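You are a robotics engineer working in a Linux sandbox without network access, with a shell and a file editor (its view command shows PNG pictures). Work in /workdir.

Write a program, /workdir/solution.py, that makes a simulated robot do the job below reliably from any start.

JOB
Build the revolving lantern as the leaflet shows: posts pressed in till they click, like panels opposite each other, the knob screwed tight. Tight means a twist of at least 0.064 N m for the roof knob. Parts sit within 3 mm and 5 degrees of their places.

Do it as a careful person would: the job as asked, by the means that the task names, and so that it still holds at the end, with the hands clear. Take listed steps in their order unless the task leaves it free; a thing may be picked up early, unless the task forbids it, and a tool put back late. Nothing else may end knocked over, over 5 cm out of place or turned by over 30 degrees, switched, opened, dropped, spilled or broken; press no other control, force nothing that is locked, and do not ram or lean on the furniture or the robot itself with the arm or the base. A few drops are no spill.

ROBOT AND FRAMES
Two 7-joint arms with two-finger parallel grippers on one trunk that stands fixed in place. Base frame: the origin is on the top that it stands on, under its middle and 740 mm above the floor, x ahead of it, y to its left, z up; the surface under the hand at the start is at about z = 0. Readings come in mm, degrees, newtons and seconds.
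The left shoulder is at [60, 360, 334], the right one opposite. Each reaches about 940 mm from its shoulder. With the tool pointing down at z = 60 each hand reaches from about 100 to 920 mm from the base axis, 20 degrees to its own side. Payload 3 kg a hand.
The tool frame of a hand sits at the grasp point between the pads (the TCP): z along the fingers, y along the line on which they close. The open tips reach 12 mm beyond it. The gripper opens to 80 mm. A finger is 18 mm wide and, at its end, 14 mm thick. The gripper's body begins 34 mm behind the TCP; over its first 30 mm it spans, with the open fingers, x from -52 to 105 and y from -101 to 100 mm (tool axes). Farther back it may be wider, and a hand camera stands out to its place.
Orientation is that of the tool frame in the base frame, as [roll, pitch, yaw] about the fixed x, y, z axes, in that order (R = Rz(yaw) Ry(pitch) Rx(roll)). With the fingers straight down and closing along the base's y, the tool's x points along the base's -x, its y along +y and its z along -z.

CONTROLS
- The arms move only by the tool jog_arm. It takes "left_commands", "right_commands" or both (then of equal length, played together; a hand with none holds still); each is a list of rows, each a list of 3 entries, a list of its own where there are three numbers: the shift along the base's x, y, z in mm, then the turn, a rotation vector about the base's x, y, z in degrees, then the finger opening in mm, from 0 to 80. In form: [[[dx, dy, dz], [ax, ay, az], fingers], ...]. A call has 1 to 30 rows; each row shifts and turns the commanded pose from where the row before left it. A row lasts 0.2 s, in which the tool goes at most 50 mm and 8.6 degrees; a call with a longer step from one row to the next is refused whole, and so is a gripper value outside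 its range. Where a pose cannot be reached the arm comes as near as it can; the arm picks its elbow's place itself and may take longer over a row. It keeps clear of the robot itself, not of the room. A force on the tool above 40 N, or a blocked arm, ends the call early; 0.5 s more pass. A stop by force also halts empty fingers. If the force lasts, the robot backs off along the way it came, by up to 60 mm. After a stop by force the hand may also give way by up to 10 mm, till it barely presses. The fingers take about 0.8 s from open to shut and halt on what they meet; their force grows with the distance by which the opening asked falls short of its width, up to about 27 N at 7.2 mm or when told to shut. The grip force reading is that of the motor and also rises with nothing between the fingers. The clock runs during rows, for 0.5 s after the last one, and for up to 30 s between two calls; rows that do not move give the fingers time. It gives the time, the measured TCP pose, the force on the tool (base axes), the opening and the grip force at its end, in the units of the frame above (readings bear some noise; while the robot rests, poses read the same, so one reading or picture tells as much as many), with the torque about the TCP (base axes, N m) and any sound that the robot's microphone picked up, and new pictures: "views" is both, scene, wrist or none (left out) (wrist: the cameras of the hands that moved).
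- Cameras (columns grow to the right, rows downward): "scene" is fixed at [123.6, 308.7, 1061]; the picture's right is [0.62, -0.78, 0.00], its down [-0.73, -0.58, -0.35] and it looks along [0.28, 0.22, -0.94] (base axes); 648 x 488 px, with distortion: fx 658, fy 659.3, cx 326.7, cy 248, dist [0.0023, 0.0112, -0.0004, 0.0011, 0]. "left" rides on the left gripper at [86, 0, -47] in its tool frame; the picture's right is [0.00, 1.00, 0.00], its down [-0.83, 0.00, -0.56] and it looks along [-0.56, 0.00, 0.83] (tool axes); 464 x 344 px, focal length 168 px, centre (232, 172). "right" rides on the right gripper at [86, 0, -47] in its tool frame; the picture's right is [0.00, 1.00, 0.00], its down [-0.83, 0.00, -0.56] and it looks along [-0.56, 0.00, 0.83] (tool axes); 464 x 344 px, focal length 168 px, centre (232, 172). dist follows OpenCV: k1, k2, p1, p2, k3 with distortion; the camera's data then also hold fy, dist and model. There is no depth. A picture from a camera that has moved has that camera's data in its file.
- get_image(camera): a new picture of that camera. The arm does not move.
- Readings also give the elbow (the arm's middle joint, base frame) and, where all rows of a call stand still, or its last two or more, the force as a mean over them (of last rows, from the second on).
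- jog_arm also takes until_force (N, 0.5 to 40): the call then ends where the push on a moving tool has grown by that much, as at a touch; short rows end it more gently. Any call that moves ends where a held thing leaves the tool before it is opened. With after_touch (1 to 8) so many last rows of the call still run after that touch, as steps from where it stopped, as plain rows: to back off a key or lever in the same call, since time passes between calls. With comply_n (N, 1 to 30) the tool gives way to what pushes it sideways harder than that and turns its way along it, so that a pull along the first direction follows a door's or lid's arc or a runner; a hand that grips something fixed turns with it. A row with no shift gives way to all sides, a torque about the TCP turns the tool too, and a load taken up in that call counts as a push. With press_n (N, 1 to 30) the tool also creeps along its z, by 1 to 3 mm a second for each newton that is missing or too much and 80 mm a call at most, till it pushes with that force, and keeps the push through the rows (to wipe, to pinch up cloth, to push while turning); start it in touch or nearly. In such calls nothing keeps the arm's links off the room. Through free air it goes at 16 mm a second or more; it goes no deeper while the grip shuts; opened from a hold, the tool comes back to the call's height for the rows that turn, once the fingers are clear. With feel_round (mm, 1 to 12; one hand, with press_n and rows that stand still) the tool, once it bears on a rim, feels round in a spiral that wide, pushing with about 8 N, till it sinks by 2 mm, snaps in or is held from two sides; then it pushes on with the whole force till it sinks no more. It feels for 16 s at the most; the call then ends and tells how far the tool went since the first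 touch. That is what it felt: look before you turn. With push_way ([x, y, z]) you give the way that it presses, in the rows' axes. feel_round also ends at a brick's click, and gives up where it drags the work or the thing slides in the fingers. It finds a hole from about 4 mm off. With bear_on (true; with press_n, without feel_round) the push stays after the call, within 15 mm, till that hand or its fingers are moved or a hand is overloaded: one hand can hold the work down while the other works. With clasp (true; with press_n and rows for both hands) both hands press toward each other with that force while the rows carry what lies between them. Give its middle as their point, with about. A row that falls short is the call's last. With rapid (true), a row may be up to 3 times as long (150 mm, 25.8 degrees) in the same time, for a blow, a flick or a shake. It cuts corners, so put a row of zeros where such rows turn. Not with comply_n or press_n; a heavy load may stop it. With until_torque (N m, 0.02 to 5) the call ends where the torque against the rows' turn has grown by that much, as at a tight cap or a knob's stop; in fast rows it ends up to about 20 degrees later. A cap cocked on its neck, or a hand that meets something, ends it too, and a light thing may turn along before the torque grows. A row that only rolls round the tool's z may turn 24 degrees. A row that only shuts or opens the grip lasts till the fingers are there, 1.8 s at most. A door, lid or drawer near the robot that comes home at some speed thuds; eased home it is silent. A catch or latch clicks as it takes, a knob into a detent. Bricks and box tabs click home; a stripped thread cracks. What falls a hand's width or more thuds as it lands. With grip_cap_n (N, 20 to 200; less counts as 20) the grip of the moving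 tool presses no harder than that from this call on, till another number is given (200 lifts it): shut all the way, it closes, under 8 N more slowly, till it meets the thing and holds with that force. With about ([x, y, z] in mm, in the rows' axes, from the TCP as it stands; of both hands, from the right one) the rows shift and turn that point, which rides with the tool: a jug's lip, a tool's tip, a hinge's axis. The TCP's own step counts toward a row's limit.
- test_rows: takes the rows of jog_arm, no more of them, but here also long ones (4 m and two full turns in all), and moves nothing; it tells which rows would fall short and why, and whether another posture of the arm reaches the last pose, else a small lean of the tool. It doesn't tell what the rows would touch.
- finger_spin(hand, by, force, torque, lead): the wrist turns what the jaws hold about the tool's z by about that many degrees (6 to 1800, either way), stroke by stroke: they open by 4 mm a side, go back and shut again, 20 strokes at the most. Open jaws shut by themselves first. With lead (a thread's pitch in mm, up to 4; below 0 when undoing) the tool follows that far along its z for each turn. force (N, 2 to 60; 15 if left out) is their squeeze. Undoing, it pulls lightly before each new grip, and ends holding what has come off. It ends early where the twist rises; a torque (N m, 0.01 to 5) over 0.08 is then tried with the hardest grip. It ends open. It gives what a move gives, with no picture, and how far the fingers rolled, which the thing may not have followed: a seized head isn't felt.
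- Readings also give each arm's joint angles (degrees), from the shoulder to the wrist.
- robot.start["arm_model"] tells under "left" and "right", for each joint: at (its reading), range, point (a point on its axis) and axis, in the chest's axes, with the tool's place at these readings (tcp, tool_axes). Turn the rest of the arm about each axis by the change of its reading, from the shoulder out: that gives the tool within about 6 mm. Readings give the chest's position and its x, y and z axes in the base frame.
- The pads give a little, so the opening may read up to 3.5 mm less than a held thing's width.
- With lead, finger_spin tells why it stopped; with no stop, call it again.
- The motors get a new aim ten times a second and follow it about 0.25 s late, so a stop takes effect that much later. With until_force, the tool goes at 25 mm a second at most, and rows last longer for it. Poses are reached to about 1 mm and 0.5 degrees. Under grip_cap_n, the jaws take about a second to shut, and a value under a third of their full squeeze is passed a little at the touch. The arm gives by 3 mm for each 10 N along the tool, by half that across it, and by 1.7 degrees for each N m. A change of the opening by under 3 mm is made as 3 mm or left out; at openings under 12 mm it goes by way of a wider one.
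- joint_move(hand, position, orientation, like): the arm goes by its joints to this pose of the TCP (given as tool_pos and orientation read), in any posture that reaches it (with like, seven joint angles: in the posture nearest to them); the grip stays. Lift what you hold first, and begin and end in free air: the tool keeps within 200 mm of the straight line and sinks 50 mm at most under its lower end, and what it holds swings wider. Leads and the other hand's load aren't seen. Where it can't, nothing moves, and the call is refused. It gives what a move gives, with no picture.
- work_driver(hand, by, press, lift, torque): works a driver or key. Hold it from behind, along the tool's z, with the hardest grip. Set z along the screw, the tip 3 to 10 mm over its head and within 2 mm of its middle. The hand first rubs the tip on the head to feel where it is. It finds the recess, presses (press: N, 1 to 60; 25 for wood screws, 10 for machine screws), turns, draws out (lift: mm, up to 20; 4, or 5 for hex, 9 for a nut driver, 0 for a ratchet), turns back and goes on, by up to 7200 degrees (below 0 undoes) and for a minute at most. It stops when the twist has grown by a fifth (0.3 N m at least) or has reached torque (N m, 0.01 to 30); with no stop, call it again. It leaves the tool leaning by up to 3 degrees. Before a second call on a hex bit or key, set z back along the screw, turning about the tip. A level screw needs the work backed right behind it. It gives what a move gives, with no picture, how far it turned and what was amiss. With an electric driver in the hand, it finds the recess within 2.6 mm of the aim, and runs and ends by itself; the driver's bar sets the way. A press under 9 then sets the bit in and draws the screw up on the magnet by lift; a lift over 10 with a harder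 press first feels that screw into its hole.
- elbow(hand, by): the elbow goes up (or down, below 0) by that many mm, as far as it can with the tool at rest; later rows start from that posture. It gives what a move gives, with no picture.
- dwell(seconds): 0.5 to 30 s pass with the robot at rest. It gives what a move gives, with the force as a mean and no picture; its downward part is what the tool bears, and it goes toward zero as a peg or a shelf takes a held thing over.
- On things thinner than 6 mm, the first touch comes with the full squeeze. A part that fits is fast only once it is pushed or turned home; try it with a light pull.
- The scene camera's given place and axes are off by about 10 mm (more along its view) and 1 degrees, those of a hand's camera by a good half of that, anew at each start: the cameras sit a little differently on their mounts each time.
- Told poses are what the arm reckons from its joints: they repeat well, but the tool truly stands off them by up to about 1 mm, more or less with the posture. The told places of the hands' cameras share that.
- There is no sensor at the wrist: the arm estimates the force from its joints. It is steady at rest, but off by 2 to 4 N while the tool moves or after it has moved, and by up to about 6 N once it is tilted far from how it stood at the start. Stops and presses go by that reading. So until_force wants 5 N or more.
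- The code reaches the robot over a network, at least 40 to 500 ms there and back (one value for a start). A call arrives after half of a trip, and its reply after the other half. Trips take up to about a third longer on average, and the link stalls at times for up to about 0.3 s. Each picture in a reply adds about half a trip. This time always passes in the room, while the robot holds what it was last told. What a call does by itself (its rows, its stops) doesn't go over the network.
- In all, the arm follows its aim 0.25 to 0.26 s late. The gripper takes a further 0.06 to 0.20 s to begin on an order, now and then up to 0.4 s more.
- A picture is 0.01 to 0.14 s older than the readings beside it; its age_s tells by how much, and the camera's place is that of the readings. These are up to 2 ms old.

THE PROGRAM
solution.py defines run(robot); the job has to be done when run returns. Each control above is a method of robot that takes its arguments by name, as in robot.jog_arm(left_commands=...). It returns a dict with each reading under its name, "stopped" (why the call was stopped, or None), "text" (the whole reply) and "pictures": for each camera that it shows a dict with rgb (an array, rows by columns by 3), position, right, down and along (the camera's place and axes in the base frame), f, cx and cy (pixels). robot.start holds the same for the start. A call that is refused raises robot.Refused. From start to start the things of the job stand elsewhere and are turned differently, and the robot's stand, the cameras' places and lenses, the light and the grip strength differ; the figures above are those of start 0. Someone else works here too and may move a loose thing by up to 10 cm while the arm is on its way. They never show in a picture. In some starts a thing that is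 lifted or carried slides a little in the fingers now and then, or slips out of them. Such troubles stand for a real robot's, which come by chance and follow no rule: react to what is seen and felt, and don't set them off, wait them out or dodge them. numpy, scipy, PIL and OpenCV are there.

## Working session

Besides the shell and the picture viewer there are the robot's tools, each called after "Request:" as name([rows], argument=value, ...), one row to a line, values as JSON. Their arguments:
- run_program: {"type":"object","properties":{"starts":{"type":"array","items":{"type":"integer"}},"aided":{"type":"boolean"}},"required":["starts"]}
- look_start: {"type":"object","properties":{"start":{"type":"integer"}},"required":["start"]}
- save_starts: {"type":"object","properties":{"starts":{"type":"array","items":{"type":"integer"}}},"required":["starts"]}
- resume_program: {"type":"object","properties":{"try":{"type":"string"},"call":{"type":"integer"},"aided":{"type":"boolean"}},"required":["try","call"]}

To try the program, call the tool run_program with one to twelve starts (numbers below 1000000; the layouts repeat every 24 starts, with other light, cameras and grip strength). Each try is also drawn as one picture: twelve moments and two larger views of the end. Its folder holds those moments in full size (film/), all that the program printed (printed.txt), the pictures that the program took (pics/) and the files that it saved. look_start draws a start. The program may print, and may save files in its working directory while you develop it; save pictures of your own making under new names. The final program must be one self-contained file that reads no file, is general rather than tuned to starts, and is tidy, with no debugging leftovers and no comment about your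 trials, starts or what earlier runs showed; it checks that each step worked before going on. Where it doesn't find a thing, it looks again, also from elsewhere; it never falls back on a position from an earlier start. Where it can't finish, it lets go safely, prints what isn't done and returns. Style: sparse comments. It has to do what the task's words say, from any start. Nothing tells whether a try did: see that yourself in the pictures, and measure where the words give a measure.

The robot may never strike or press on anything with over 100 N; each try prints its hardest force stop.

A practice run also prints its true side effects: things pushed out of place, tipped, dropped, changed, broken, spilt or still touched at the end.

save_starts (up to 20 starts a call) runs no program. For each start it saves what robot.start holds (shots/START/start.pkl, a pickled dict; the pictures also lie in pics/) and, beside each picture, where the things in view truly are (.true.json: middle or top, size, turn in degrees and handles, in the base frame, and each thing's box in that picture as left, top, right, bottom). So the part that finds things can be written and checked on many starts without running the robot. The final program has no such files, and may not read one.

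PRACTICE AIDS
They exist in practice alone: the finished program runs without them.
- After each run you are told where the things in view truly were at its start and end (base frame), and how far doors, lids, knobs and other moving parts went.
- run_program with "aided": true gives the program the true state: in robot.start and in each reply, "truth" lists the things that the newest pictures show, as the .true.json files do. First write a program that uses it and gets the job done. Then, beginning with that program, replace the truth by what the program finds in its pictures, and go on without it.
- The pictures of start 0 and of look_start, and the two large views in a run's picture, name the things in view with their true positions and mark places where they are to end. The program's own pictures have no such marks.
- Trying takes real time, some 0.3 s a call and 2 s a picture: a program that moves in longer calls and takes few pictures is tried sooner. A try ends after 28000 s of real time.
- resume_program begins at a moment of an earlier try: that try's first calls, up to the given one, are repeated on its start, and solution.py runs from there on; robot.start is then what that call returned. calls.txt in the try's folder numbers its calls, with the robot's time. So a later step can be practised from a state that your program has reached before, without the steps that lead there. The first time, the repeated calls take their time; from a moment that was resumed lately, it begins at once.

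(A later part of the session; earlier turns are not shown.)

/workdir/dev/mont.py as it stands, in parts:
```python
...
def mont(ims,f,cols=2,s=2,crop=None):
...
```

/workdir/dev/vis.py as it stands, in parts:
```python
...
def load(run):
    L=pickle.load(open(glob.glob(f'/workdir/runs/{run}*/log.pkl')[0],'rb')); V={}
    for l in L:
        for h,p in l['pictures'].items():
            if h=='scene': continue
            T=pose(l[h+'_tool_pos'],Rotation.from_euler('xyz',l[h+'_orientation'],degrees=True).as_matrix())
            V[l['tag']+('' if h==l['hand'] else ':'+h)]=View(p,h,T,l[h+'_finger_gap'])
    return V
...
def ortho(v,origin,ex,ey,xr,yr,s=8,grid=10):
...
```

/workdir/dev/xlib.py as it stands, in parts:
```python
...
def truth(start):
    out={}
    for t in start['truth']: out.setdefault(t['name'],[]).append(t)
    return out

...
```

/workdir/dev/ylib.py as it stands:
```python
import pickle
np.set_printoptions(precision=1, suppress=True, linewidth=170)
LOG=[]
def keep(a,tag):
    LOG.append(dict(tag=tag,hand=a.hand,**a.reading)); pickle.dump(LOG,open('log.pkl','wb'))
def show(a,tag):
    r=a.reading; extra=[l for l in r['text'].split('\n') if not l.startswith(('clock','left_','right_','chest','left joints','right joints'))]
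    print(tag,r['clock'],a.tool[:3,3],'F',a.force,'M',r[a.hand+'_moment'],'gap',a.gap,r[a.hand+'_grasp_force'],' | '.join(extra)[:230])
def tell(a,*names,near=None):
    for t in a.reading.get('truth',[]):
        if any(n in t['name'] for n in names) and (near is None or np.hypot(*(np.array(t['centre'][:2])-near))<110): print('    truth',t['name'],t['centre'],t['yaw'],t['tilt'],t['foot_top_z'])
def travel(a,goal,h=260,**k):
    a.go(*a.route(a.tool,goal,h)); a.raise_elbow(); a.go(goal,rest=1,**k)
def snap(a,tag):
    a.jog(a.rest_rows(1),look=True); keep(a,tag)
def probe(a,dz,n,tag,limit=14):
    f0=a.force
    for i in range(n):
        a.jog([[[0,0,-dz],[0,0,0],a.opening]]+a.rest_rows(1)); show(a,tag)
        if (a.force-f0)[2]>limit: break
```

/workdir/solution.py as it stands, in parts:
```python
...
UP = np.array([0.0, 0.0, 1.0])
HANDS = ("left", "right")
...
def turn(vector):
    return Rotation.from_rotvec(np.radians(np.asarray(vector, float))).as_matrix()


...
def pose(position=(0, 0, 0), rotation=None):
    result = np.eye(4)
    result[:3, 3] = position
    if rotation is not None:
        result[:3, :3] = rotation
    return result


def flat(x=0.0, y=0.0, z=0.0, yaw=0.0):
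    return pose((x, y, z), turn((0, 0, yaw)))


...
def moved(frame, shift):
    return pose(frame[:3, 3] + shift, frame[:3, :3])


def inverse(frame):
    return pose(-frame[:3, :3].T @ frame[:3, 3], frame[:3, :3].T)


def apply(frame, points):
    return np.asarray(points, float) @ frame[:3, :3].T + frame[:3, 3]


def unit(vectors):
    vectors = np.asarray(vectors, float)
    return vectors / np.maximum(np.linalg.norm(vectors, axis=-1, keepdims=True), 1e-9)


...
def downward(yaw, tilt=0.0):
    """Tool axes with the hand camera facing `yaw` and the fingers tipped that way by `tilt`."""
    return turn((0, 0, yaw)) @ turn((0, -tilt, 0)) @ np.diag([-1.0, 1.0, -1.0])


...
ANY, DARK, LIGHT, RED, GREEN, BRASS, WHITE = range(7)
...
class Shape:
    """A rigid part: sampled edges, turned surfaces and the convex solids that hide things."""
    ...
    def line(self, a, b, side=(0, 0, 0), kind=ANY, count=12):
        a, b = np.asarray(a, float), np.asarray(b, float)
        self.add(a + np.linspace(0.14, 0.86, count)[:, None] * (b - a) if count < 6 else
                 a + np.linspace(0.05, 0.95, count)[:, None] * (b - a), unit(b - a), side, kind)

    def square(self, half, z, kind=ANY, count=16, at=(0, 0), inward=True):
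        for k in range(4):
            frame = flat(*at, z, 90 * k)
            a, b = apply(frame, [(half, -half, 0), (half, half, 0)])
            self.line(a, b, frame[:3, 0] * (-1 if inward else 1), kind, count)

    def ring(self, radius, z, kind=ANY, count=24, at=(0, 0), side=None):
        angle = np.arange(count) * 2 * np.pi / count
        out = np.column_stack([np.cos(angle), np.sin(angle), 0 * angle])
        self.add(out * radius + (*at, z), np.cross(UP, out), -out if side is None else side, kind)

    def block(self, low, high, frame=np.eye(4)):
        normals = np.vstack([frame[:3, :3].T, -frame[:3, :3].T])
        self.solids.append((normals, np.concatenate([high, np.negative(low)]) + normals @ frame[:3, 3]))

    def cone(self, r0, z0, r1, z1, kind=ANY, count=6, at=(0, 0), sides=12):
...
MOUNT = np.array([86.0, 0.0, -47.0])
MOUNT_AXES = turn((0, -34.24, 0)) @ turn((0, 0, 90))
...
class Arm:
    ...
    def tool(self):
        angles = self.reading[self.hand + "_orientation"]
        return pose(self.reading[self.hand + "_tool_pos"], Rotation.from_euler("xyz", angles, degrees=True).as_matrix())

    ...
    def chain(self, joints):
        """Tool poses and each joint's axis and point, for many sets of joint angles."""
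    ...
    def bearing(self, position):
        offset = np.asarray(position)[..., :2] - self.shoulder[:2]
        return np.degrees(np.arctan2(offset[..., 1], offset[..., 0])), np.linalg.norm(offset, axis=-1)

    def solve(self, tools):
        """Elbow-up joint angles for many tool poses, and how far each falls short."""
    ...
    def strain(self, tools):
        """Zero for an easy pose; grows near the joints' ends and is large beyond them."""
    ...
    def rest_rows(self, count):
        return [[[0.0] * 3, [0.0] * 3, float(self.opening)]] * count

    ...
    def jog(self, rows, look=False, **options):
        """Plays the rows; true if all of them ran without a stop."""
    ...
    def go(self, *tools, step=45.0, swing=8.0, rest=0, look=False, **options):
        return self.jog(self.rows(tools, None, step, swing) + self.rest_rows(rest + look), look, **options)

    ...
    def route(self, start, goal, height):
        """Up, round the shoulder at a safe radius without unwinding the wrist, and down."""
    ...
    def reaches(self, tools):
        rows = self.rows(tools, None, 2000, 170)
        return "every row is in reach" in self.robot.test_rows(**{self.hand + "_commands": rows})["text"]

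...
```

View /workdir/tmp/a.png

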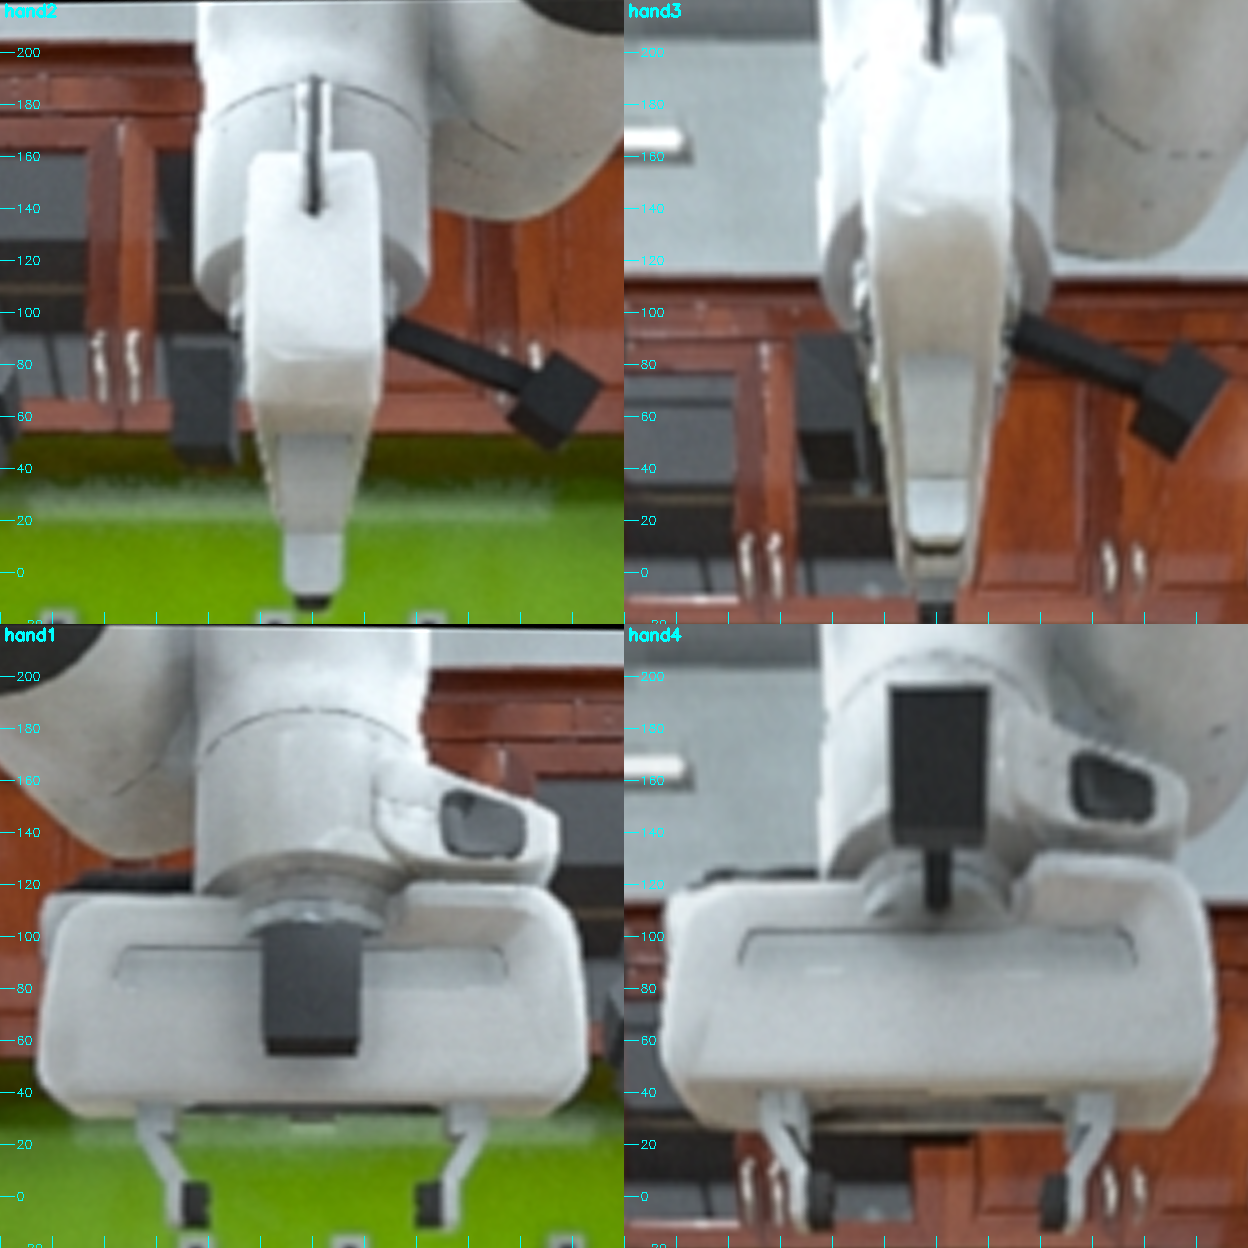

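```bash
cd /workdir; cat > src/c_parts.py <<'E'

# ---------------------------------------------------------------- the kit (mm; each part's origin is its foot)

BASE_TOP, LAMP_SEAT, POST_SEAT, SOCKET = 22.0, 14.0, 8.0, 54.0
CORNERS = [(SOCKET, SOCKET), (-SOCKET, SOCKET), (-SOCKET, -SOCKET), (SOCKET, -SOCKET)]
RACK_PITCH, PANEL_PITCH = 45.0, 40.0


def base_shape():
    shape = Shape()
    shape.square(68, 22, ANY, 20)
    shape.square(70, 0, RED, 10)
    shape.ring(18.6, 22, ANY, 24)
    for corner in CORNERS:
        shape.square(5.6, 22, DARK, 4, corner)
    shape.block((-68, -68, 0), (68, 68, 22))
    shape.block((-70, -70, 0), (70, 70, 4))
    return shape


def lamp_shape():
    shape = Shape()
    shape.cone(18, 0, 18, 22, WHITE, 6)
    shape.ring(17.8, 22, LIGHT, 32)
    shape.ring(18, 0, WHITE, 24)
    shape.ring(4.9, 22, DARK, 16)
    return shape


def spindle_shape():
    shape = Shape()
    for r0, z0, r1, z1, count in ((3, 2, 3, 20, 5), (7, 22, 7, 36, 5), (7, 36, 5.2, 42, 2), (3, 42, 3, 85, 14),
                                  (5.5, 85, 5.5, 88, 0), (2, 88, 2, 99, 4), (2, 99, 0.6, 104, 2)):
        shape.cone(r0, z0, r1, z1, BRASS, count)
    shape.ring(5.5, 88, ANY, 12)
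    shape.ring(5.2, 42, ANY, 10)
    shape.ring(7, 22, BRASS, 12)
    return shape


def drum_shape():
    shape = Shape()
    shape.cone(27.8, 0, 27.8, 51, ANY, 8)
    shape.cone(6, 51, 6, 58, count=0)
    shape.ring(27.8, 51, ANY, 32)
    shape.ring(27.8, 0, RED, 32, side=UP)
    shape.ring(6.1, 58, ANY, 16)
    shape.ring(2.2, 58, DARK, 8)
    return shape


def post_shape():
    shape = Shape()
    for k in range(4):
        frame = flat(yaw=90 * k)
        x, y = frame[:3, 0], frame[:3, 1]
        for sign in (-1, 1):
            edge = 9 * x + 2.2 * sign * y
            shape.line(edge + 14 * UP, edge + 118 * UP, -sign * y, DARK, 12)
            shape.line(edge + 14 * UP, 9 * x + 9 * sign * y + 14 * UP, count=3)
            shape.line(7.6 * x + 3.6 * sign * y + 122 * UP, 7.6 * x + 7.6 * sign * y + 122 * UP, count=2)
        shape.line(9 * (x + y) + 14 * UP, 9 * (x + y) + 118 * UP, count=12)
        shape.line(4.5 * (x - y), 4.5 * (x + y), count=3)
        shape.line(5.5 * (x + y) + 2 * UP, 5.5 * (x + y) + 14 * UP, count=3)
    shape.block((-9, -9, 14), (9, 9, 119))
    shape.block((-7.6, -7.6, 119), (7.6, 7.6, 122))
    shape.block((-5, -5, 0), (5, 5, 14))
    shape.cone(4, 122, 4, 133, ANY, 3)
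    shape.cone(4, 133, 2.3, 137, ANY, 0)
    shape.ring(2.3, 137, ANY, 8)
    return shape


def panel_shape():
    shape = Shape()
    for y in (-1.5, 1.5):
        corners = [(-49, y, 0), (49, y, 0), (49, y, 108), (-49, y, 108)]
        for a, b in zip(corners, corners[1:] + corners[:1]):
            shape.line(a, b, count=14)
    for x, z in itertools.product((-49, 49), (0, 108)):
        shape.line((x, -1.5, z), (x, 1.5, z), count=3)
    shape.block((-49, -1.5, 0), (49, 1.5, 108))
    return shape


def frame_shape():
    shape = Shape()
    for z, count in ((11, 20), (0, 10)):
        shape.square(68, z, ANY if z else RED, count)
        shape.square(40, z, ANY if z else RED, count * 2 // 3, inward=False)
    for k, corner in enumerate(CORNERS):
        shape.ring(4.45, 11, ANY, 10, corner)
        shape.block((40, -68, 0), (68, 68, 11), flat(yaw=90 * k))
    return shape


def roof_shape():
    shape = Shape()
    shape.square(66, 17, ANY, 20)
    shape.square(66, 13, GREEN, 10)
    shape.block((-66, -66, 13), (66, 66, 17))
    shape.block((-39, -39, 0), (39, 39, 13))
    shape.cone(66, 17, 40, 24, count=0, sides=4)
    shape.cone(40, 24, 9, 43, count=0, sides=4)
    shape.cone(10.9, 44, 10.9, 61, ANY, 4)
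    shape.ring(10.9, 61, ANY, 20)
    shape.cone(2.8, 61, 2.8, 71, BRASS, 3)
    shape.ring(2.1, 72, ANY, 8)
    return shape


def knob_shape():
    shape = Shape()
    for r0, z0, r1, z1, count in ((13, 0, 12.8, 17, 8), (12, 17.3, 5.5, 21, 2), (5.5, 21, 7.7, 27, 3),
                                  (7.7, 27, 4.7, 32, 3), (4.7, 32, 0.6, 36, 3)):
        shape.cone(r0, z0, r1, z1, BRASS, count)
    shape.ring(13, 0, ANY, 24)
    shape.ring(12.3, 17.3, ANY, 24)
    shape.ring(3.2, 0, DARK, 10)
    return shape


def slab_shape(x, y, height):
    shape = Shape()
    for z in (0, height):
        corners = [(-x, -y, z), (x, -y, z), (x, y, z), (-x, y, z)]
        for a, b in zip(corners, corners[1:] + corners[:1]):
            shape.line(a, b, count=int(np.linalg.norm(np.subtract(a, b)) / 10) + 2)
    shape.block((-x, -y, 0), (x, y, height))
    return shape


SHAPES = {"base": base_shape(), "lamp": lamp_shape(), "spindle": spindle_shape(), "drum": drum_shape(),
          "post": post_shape(), "panel": panel_shape(), "frame": frame_shape(), "roof": roof_shape(),
          "knob": knob_shape(), "rack": slab_shape(112, 22, 19), "stand": slab_shape(30, 80, 22)}

E
cat > src/e_space.py <<'E'

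# ---------------------------------------------------------------- free space

CELL = 4.0
GRID = np.stack(np.meshgrid(np.arange(-120, 800, CELL), np.arange(-480, 1000, CELL), indexing="ij"), -1)


def lift(points, z):
    return np.concatenate([points, np.full(points.shape[:-1] + (1,), float(z))], -1)


def cells(points):
    index = np.round((points[..., :2] - GRID[0, 0]) / CELL).astype(int)
    return np.clip(index[..., 0], 0, GRID.shape[0] - 1), np.clip(index[..., 1], 0, GRID.shape[1] - 1)


def disc(radius):
    size = 2 * int(round(radius / CELL)) + 1
    return cv2.getStructuringElement(cv2.MORPH_ELLIPSE, (size, size))


def box_points(low, high, pitch=7.0):
    axes = [np.linspace(a, b, int(np.ceil((b - a) / pitch)) + 1) for a, b in zip(low, high)]
    points = np.stack(np.meshgrid(*axes), -1).reshape(-1, 3)
    return points[(np.isclose(points, low) | np.isclose(points, high)).any(1)]


HAND_BODY = np.vstack([box_points((-23, -103, -100), (23, 103, -33), 9), box_points((-54, -18, -88), (-24, 18, -40)),
                       box_points((72, -15, -88), (111, 15, -44)), box_points((24, -5, -100), (76, 5, -70), 10),
                       box_points((-45, -45, -220), (45, 45, -108), 16), box_points((-75, -75, -160), (75, 75, -122), 25)])


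def finger_points(gap):
    one = np.vstack([box_points((-9, gap / 2, -12), (9, gap / 2 + 16, 12)),
                     box_points((-10, gap / 2 + 8, -33), (10, gap / 2 + 27, -24))])
    return np.vstack([one, one * (1, -1, 1)])


def height_map(things, ground):
    heights = ground.copy()
    for shape, frame in things:
        (i0, i1), (j0, j1) = cells(frame[:3, 3] + np.array([[-150], [150]]))
        local = apply(inverse(frame), lift(GRID[i0:i1, j0:j1], 0))
        for normals, offsets in shape.solids:
            rate = normals @ frame[2, :3]
            room = offsets + 0.5 * CELL * np.sqrt(np.maximum(1 - rate ** 2, 0)) - local @ normals.T
            cross = room / np.where(np.abs(rate) < 1e-6, 1e-6, rate)
            top = np.where(rate > -1e-6, cross, 1e4).min(-1)
            foot = np.where(rate > -1e-6, -1e4, cross).max(-1)
            heights[i0:i1, j0:j1] = np.maximum(heights[i0:i1, j0:j1], np.where(top > foot, top, 0))
    return heights


class Space:
    """Tells how near a hand comes to what stands on the table."""

    MARGINS = ((0, 60.0), (4, 5.0), (8, 1.5), (16, 0.6), (28, 0.25))

    def __init__(self, heights, clutter):
        self.levels = [cv2.dilate(heights, disc(margin)) for margin, _ in self.MARGINS]
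        self.clutter = cv2.dilate(clutter, disc(8))

    def cost(self, arm, tools, gap):
        tools = np.asarray(tools)
        points = np.vstack([HAND_BODY, finger_points(gap)])
        world = points @ tools[:, :3, :3].transpose(0, 2, 1) + tools[:, None, :3, 3]
        wrist = arm.chain(arm.solve(tools)[0])[2][:, 5]
        ball = 68 * unit(box_points((-1, -1, -1), (1, 1, 0), 0.4))
        world = np.concatenate([wrist[:, None] + ball, world], 1)
        body = np.arange(world.shape[1]) < len(ball) + len(HAND_BODY)
        where, z = cells(world), world[..., 2]
        cost = np.minimum((z < self.clutter[where]).sum(1) / 12.0, 12.0)
        for (margin, price), heights in zip(self.MARGINS, self.levels):
            cost += price * (z < heights[where] + np.where(body, min(2 + margin / 2, 7), -4)).any(1)
        return cost

E
cat > dev/tlib.py <<'E'
def true_things(tr):
    out={}; n={}
    for t in tr:
        nm=t['name']; c=t['centre']; z=t['foot_top_z'][0]
        k={'lantern base':'base','round lamp':'lamp','brass spindle':'spindle','picture drum':'drum','top frame':'frame','lantern roof':'roof','grooved post':'post','roof knob':'knob'}.get(nm,'panel' if 'lantern panel' in nm else None)
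        if not k: continue
        F=flat(c[0],c[1],z,t['yaw'])
        if k=='knob': F=flat(c[0],c[1],13,t['yaw'])@pose((0,0,0),turn((0,90,0)))@pose((0,0,-18))
        out.setdefault(k,[]).append(F)
    return out
def robot_ground():
    g=np.zeros(GRID.shape[:2],np.float32)
    for c,r in(((60,360),85),((60,-360),85),((0,0),60)): g[np.linalg.norm(GRID-c,axis=-1)<r]=450
    return g
E
cat > dev/e4.py <<'E'
def run(robot):
    arms={h:Arm(robot,h) for h in HANDS}
    tr={}
    def note(r):
        for t in r['truth']: tr[(t['name'],tuple(t['centre']))]=t
    note(robot.start)
    def polar(a,bearing,radius,z,yaw,tilt):
        b=np.radians(bearing); return pose((a.shoulder[0]+radius*np.cos(b),a.shoulder[1]+radius*np.sin(b),z),downward(bearing+yaw,tilt))
    def park(a):
        travel(a,polar(a,-80*a.sense,380,380,0,0),360)
    for a in arms.values():
        a.opening=0.0; a.go(moved(a.tool,UP*max(1,360-a.tool[2,3])))
    L,R=arms['left'],arms['right']
    park(R)
    for i,(b,r) in enumerate(((62,400),(15,400),(-38,420))):
        travel(L,polar(L,b,r,310,0,-28),310,look=True); keep(L,'sL%d'%i); note(L.reading); show(L,'sL')
    def calib(a):
        T=true_things(tr.values()); B=T['base'][0]
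        sp=Space(height_map([(SHAPES[k],F) for k in T for F in T[k]],robot_ground()),np.zeros(GRID.shape[:2],np.float32))
        az=a.bearing(B[:3,3])[0]
        a.opening=80.0
        for i,dy in enumerate((-80,30,140)):
            C=[];pr=[]
            for off in(0,-20,20,-40,40):
                for tilt in(0,-12,-24,12):
                    for d in(165,200,240):
                        Rm=downward(az+a.sense*(dy+off),tilt); cam=apply(B,(0,0,22))-d*(Rm@MOUNT_AXES[:,2])
                        C.append(pose(cam-Rm@MOUNT,Rm)); pr.append(abs(off)/40+abs(tilt+6)/30+(d-165)/50)
            c=a.strain(C)+sp.cost(a,C,80)+pr
            g=C[int(c.argmin())]
            ok=a.reaches(a.route(a.tool,g,200))
            travel(a,g,200,look=True); keep(a,'c%s%d'%(a.hand[0],i)); show(a,'c %.1f %s'%(c.min(),ok)); 
    calib(L); park(L)
    for i,(b,r) in enumerate(((72,560),(45,430))):
        travel(R,polar(R,b,r,310,0,-28),310,look=True); keep(R,'sR%d'%i); note(R.reading); show(R,'sR')
    calib(R); park(R)
    R.jog(R.rest_rows(1),views='scene'); keep(R,'scene'); note(R.reading)
    pickle.dump(list(tr.values()),open('truth.pkl','wb'))
E
cat src/[a-e]_*.py dev/ylib.py dev/tlib.py dev/e4.py > solution.py
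```

```text
(no output)
```

Request:
run_program(starts=[2,6,14], aided=true)

```text
start 2: the program ran to its end; ended at 98 s after 44 calls; force stops 0; side effects: none; picture: runs/006_start2/film.png
truly, at the start (base frame, mm): lantern base middle [240.0, -70.0, 11.0], turned 135.0 degrees; red lantern panel middle [403.0, 442.0, 59.0], turned -102.0 degrees; yellow lantern panel middle [481.0, 425.0, 59.0], turned -102.0 degrees; red lantern panel middle [442.0, 433.0, 59.0], turned -102.0 degrees; yellow lantern panel middle [521.0, 417.0, 59.0], turned -102.0 degrees; round lamp middle [260.0, 417.0, 12.0], turned -75.0 degrees; brass spindle middle [249.0, 337.0, 56.0], turned -90.0 degrees; picture drum middle [462.0, -105.0, 29.0], turned 117.0 degrees; top frame middle [141.0, 154.0, 6.0], turned -96.0 degrees; lantern roof middle [430.0, 135.0, 36.0], turned -87.0 degrees; grooved post middle [429.0, 336.0, 75.0], turned -90.0 degrees; grooved post middle [384.0, 336.0, 75.0], turned -90.0 degrees; grooved post middle [339.0, 336.0, 75.0], turned -90.0 degrees; grooved post middle [294.0, 337.0, 75.0], turned -90.0 degrees; roof knob middle [486.0, 250.0, 13.0], turned -43.0 degrees; lantern leaflet middle [635.0, 135.0, 133.0], turned -90.0 degrees
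truly, at the end (base frame, mm): lantern base middle [240.0, -70.0, 11.0], turned 135.0 degrees; red lantern panel middle [403.0, 442.0, 59.0], turned -102.0 degrees; yellow lantern panel middle [481.0, 425.0, 59.0], turned -102.0 degrees; red lantern panel middle [442.0, 433.0, 59.0], turned -102.0 degrees; yellow lantern panel middle [521.0, 417.0, 59.0], turned -102.0 degrees; round lamp middle [260.0, 417.0, 12.0], turned -75.0 degrees; brass spindle middle [249.0, 337.0, 56.0], turned -90.0 degrees; picture drum middle [462.0, -105.0, 29.0], turned 117.0 degrees; top frame middle [141.0, 154.0, 6.0], turned -96.0 degrees; lantern roof middle [430.0, 135.0, 36.0], turned -87.0 degrees; grooved post middle [429.0, 336.0, 75.0], turned -90.0 degrees; grooved post middle [384.0, 336.0, 75.0], turned -90.0 degrees; grooved post middle [339.0, 336.0, 75.0], turned -90.0 degrees; grooved post middle [294.0, 337.0, 75.0], turned -90.0 degrees; roof knob middle [486.0, 250.0, 13.0], turned -43.0 degrees; steel gear middle [245.0, -755.0, 9.0], turned -90.0 degrees
sL 15.4 [247.9 712.3 309.9] F [-0.1 -1.5  1. ] M [0.27, -0.09, 0.05] gap 0.0 24.8 
sL 20.9 [446.3 461.5 309.4] F [0.4 0.8 3.1] M [0.06, -0.14, 0.15] gap 0.0 25.0 
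sL 25.1 [391.  101.4 309.7] F [-0.1 -0.3  2.1] M [-0.03, 0.03, 0.18] gap 0.0 25.3 
c 0.2 True 30.5 [233.3 -71.4 111.6] F [ 0.7 -1.4  2.6] M [0.15, 0.03, 0.09] gap 79.7 0.0 
c 0.2 True 36.5 [241.3 -63.6 111.1] F [1.1 0.  3.6] M [0.06, 0.11, 0.26] gap 79.7 0.0 
c 0.2 True 42.6 [246.3 -73.  111. ] F [ 1.  -2.3  3.8] M [0.38, 0.01, 0.18] gap 79.7 0.0 
sR 64.6 [233.2 172.6 310.2] F [0.9 0.8 1. ] M [-0.16, 0.13, -0.22] gap 0.0 23.8 
sR 68.1 [364.  -55.3 310.3] F [ 0.2 -0.3  1.4] M [0.04, 0.18, -0.24] gap 0.0 24.3 
c 0.2 True 72.7 [250.7 -74.5 111.3] F [-0.3 -1.1  0. ] M [0.14, 0.03, -0.15] gap 80.0 0.2 
c 0.2 True 78.8 [240.6 -57.8 111.3] F [-0.1 -1.3  1.7] M [0.14, -0.02, -0.16] gap 80.0 0.1 
c 0.4 True 84.8 [246.8 -68.1 111.5] F [0.3 0.6 1.8] M [0.07, -0.01, -0.18] gap 80.0 0.0

start 6: the program ran to its end; ended at 112 s after 44 calls; force stops 0; side effects: none; picture: runs/006_start6/film.png
truly, at the start (base frame, mm): lantern base middle [306.0, -74.0, 11.0], turned -85.0 degrees; red lantern panel middle [462.0, 373.0, 59.0], turned -86.0 degrees; yellow lantern panel middle [542.0, 378.0, 59.0], turned -86.0 degrees; red lantern panel middle [502.0, 376.0, 59.0], turned -86.0 degrees; yellow lantern panel middle [582.0, 381.0, 59.0], turned -86.0 degrees; round lamp middle [257.0, 339.0, 12.0], turned -40.0 degrees; brass spindle middle [248.0, 265.0, 56.0], turned -97.0 degrees; picture drum middle [472.0, -116.0, 29.0], turned 94.0 degrees; top frame middle [189.0, 113.0, 6.0], turned -110.0 degrees; lantern roof middle [426.0, 95.0, 36.0], turned -90.0 degrees; grooved post middle [427.0, 244.0, 75.0], turned -97.0 degrees; grooved post middle [382.0, 249.0, 75.0], turned -97.0 degrees; grooved post middle [338.0, 254.0, 75.0], turned -97.0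 degrees; grooved post middle [293.0, 259.0, 75.0], turned -97.0 degrees; roof knob middle [281.0, 429.0, 13.0], turned -29.0 degrees; lantern leaflet middle [643.0, 93.0, 133.0], turned -93.0 degrees
truly, at the end (base frame, mm): lantern base middle [306.0, -74.0, 11.0], turned -85.0 degrees; red lantern panel middle [462.0, 373.0, 59.0], turned -86.0 degrees; yellow lantern panel middle [542.0, 378.0, 59.0], turned -86.0 degrees; red lantern panel middle [502.0, 376.0, 59.0], turned -86.0 degrees; yellow lantern panel middle [582.0, 381.0, 59.0], turned -86.0 degrees; round lamp middle [257.0, 339.0, 12.0], turned -40.0 degrees; brass spindle middle [248.0, 265.0, 56.0], turned -97.0 degrees; picture drum middle [472.0, -116.0, 29.0], turned 94.0 degrees; top frame middle [189.0, 113.0, 6.0], turned -110.0 degrees; lantern roof middle [426.0, 95.0, 36.0], turned -90.0 degrees; grooved post middle [427.0, 244.0, 75.0], turned -97.0 degrees; grooved post middle [382.0, 249.0, 75.0], turned -97.0 degrees; grooved post middle [338.0, 254.0, 75.0], turned -97.0 degrees; grooved post middle [293.0, 259.0, 75.0], turned -97.0 degrees; roof knob middle [281.0, 429.0, 13.0], turned -29.0 degrees; steel gear middle [245.0, -805.0, 9.0], turned -90.0 degrees
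sL 17.9 [246.7 713.  310.3] F [ 3.1 -2.5  0.2] M [0.22, 0.43, -0.12] gap 0.0 32.0 
sL 22.4 [446.  464.8 310.1] F [-1.1 -2.6  2.5] M [0.37, -0.18, -0.08] gap 0.0 31.2 
sL 27.6 [390.5 101.3 310.3] F [-0.1 -0.2  0.6] M [-0.06, -0.12, -0.03] gap 0.0 31.7 
c 0.2 True 34.0 [300.3 -76.6 111.3] F [ 1.8 -0.7  2.2] M [0.06, 0.1, 0.13] gap 79.6 0.1 
c 0.2 True 40.8 [307.9 -66.8 111.7] F [ 1.  -0.5  1.8] M [-0.01, 0.04, 0.08] gap 79.6 0.1 
c 0.2 True 49.1 [312.8 -76.  111.3] F [ 0.6 -2.3  0. ] M [0.24, -0.03, 0.2] gap 79.6 0.0 
sR 72.9 [232.9 173.1 309.4] F [-0.6 -1.5  0.1] M [0.07, -0.18, 0.08] gap 0.0 31.7 
sR 77.3 [363.8 -56.2 310.2] F [-0.8 -0.7 -0.9] M [-0.07, -0.27, -0.04] gap 0.0 31.7 
c 0.2 True 83.3 [300.5 -71.1 111.4] F [-0.2  1.  -0.7] M [-0.15, -0.08, 0.04] gap 79.6 0.1 
c 0.2 True 90.1 [304.9 -80.7 111.6] F [-1.  -0.6  0.8] M [0.08, -0.09, -0.07] gap 79.6 0.0 
c 0.2 True 97.0 [312.6 -72.7 111.5] F [-0.6  0.1 -0.5] M [-0.11, -0.04, 0.03] gap 79.6 0.1

start 14: the program ran to its end; ended at 86 s after 43 calls; force stops 0; side effects: none; picture: runs/006_start14/film.png
truly, at the start (base frame, mm): lantern base middle [216.0, 210.0, 11.0], turned -136.0 degrees; red lantern panel middle [415.0, 691.0, 59.0], turned -102.0 degrees; yellow lantern panel middle [493.0, 673.0, 59.0], turned -102.0 degrees; red lantern panel middle [454.0, 682.0, 59.0], turned -102.0 degrees; yellow lantern panel middle [532.0, 665.0, 59.0], turned -102.0 degrees; round lamp middle [156.0, 655.0, 12.0], turned 98.0 degrees; brass spindle middle [171.0, 573.0, 56.0], turned -89.0 degrees; picture drum middle [429.0, 146.0, 29.0], turned -67.0 degrees; top frame middle [268.0, 440.0, 6.0], turned 169.0 degrees; lantern roof middle [440.0, 380.0, 36.0], turned -178.0 degrees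; grooved post middle [351.0, 576.0, 75.0], turned -89.0 degrees; grooved post middle [306.0, 575.0, 75.0], turned -89.0 degrees; grooved post middle [261.0, 574.0, 75.0], turned -89.0 degrees; grooved post middle [216.0, 574.0, 75.0], turned -89.0 degrees; roof knob middle [490.0, 513.0, 13.0], turned -102.0 degrees; feed guide middle [421.0, -45.0, 46.0], turned -90.0 degrees
truly, at the end (base frame, mm): lantern base middle [216.0, 210.0, 11.0], turned -136.0 degrees; red lantern panel middle [415.0, 691.0, 59.0], turned -102.0 degrees; yellow lantern panel middle [493.0, 673.0, 59.0], turned -102.0 degrees; red lantern panel middle [454.0, 682.0, 59.0], turned -102.0 degrees; yellow lantern panel middle [532.0, 665.0, 59.0], turned -102.0 degrees; round lamp middle [156.0, 655.0, 12.0], turned 98.0 degrees; brass spindle middle [171.0, 573.0, 56.0], turned -89.0 degrees; picture drum middle [429.0, 146.0, 29.0], turned -67.0 degrees; top frame middle [268.0, 440.0, 6.0], turned 169.0 degrees; lantern roof middle [440.0, 380.0, 36.0], turned -178.0 degrees; grooved post middle [351.0, 576.0, 75.0], turned -89.0 degrees; grooved post middle [306.0, 575.0, 75.0], turned -89.0 degrees; grooved post middle [261.0, 574.0, 75.0], turned -89.0 degrees; grooved post middle [216.0, 574.0, 75.0], turned -89.0 degrees; roof knob middle [490.0, 513.0, 13.0], turned -102.0 degrees; ringed roller middle [255.0, -45.0, 70.0], turned -90.0 degrees
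sL 16.1 [247.3 712.8 309.3] F [0.7 1.4 0.2] M [-0.08, 0.06, -0.06] gap 0.0 17.9 
sL 21.4 [446.4 462.7 310.6] F [-0.1  1.6 -0.9] M [-0.17, -0.01, 0.09] gap 0.0 17.8 
sL 25.1 [392.1 101.9 309.7] F [0.9 1.1 0.8] M [-0.13, -0.13, 0.01] gap 0.0 18.0 
c 3.3 True 30.1 [246.1 208.  106.6] F [1.  1.1 0.3] M [-0.12, -0.01, 0.05] gap 80.1 0.1 
c 1.7 True 35.2 [224.7 181.1 106.6] F [0.3 0.  1.3] M [-0.09, -0.02, -0.06] gap 80.1 0.1 
c 3.1 True 41.9 [288.5 177.2 160.1] F [ 0.4  0.8 -0.1] M [-0.12, 0.03, 0.08] gap 80.1 0.0 
sR 64.9 [235.  170.6 309.2] F [ 1.7 -2.3  2.5] M [0.47, 0.18, -0.05] gap 0.0 16.9 
sR 69.0 [363.8 -56.1 309.9] F [-0.2 -0.8  0.2] M [0.17, 0.14, 0.11] gap 0.0 16.8 
c 0.2 True 73.7 [228. 209. 111.] F [-0.2 -1.2  2. ] M [0.16, -0.01, 0.05] gap 80.1 0.1 
c 0.2 False 76.7 [225.3 207.5 199.7] F [ 0.6 -1.7  2.9] M [0.14, 0.06, 0.06] gap 80.1 0.1 right hand out of reach, approached as far as the arm can: row 1 (row 1: the arm would meet the other arm; short by 9.0 mm and 8.0 degrees)
c 0.5 False 81.1 [222.4 210.9 151.2] F [ 1.1 -1.7  2.3] M [0.3, 0.07, 0.13] gap 80.1 0.1 right hand out of reach, approached as far as the arm can: row 13 (row 13: the arm would meet the other arm; short by 3.0 mm and 6.0 degrees)
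```

```bash
cd /workdir; ls runs
```

```text
003_start0
004_start1
005_start1
006_start14
006_start2
006_start6
```

```bash
cd /workdir; python3 dev/mont.py 006_start14 sL0,sL1,sL2,sR0,sR1,scene:scene -c 3 -s 1.2; cat > tmp/z.py <<'E'
exec(open('/workdir/dev/vis.py').read()); exec(open('/workdir/src/c_parts.py').read()); exec(open('/workdir/src/e_space.py').read()); exec(open('/workdir/dev/tlib.py').read())
ims=[]
for run in('006_start2','006_start6','006_start14'):
    V=load(run); T=true_things(pickle.load(open(f'runs/{run}/truth.pkl','rb')))
    for h in 'lr':
        vs=[v for k,v in V.items() if k[:2]=='c'+h]; al=[v for k,v in V.items() if v.hand[0]==h]
        x=calib(vs,T['base'][0],al)
        v=vs[0]; ims.append((run[4:]+h,ortho(v,apply(v.tool,(9,0,0)),v.tool[:3,1],-v.tool[:3,2],(25,75),(-20,50),5,10)))
mont(ims,'tmp/b.png',6,1)
E
python3 tmp/z.py
```

```text
calib [ 3.17 -2.67 15.02  0.34 -0.89 -0.19 -0.34 -1.22  0.04] 0.9427083333333334
calib [ 5.05 -7.29 -0.44 -0.01 -0.3  -0.13 -0.6   0.09 -0.16] 0.9774305555555556
calib [  1.52   0.94 -11.66   0.32  -0.09   0.2    0.27   0.7    0.42] 0.953125
calib [-7.6  -1.44  3.23 -0.38  0.12  0.64 -0.41 -0.6   0.03] 0.9079861111111112
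calib [ 3.98 -1.7   1.93 -0.36 -0.26 -0.09  0.09 -0.21  0.07] 0.9427083333333334
calib [ 6.13  1.22  4.09  0.38  0.52  0.08  0.12 -0.07  0.04] 0.9774305555555556
```

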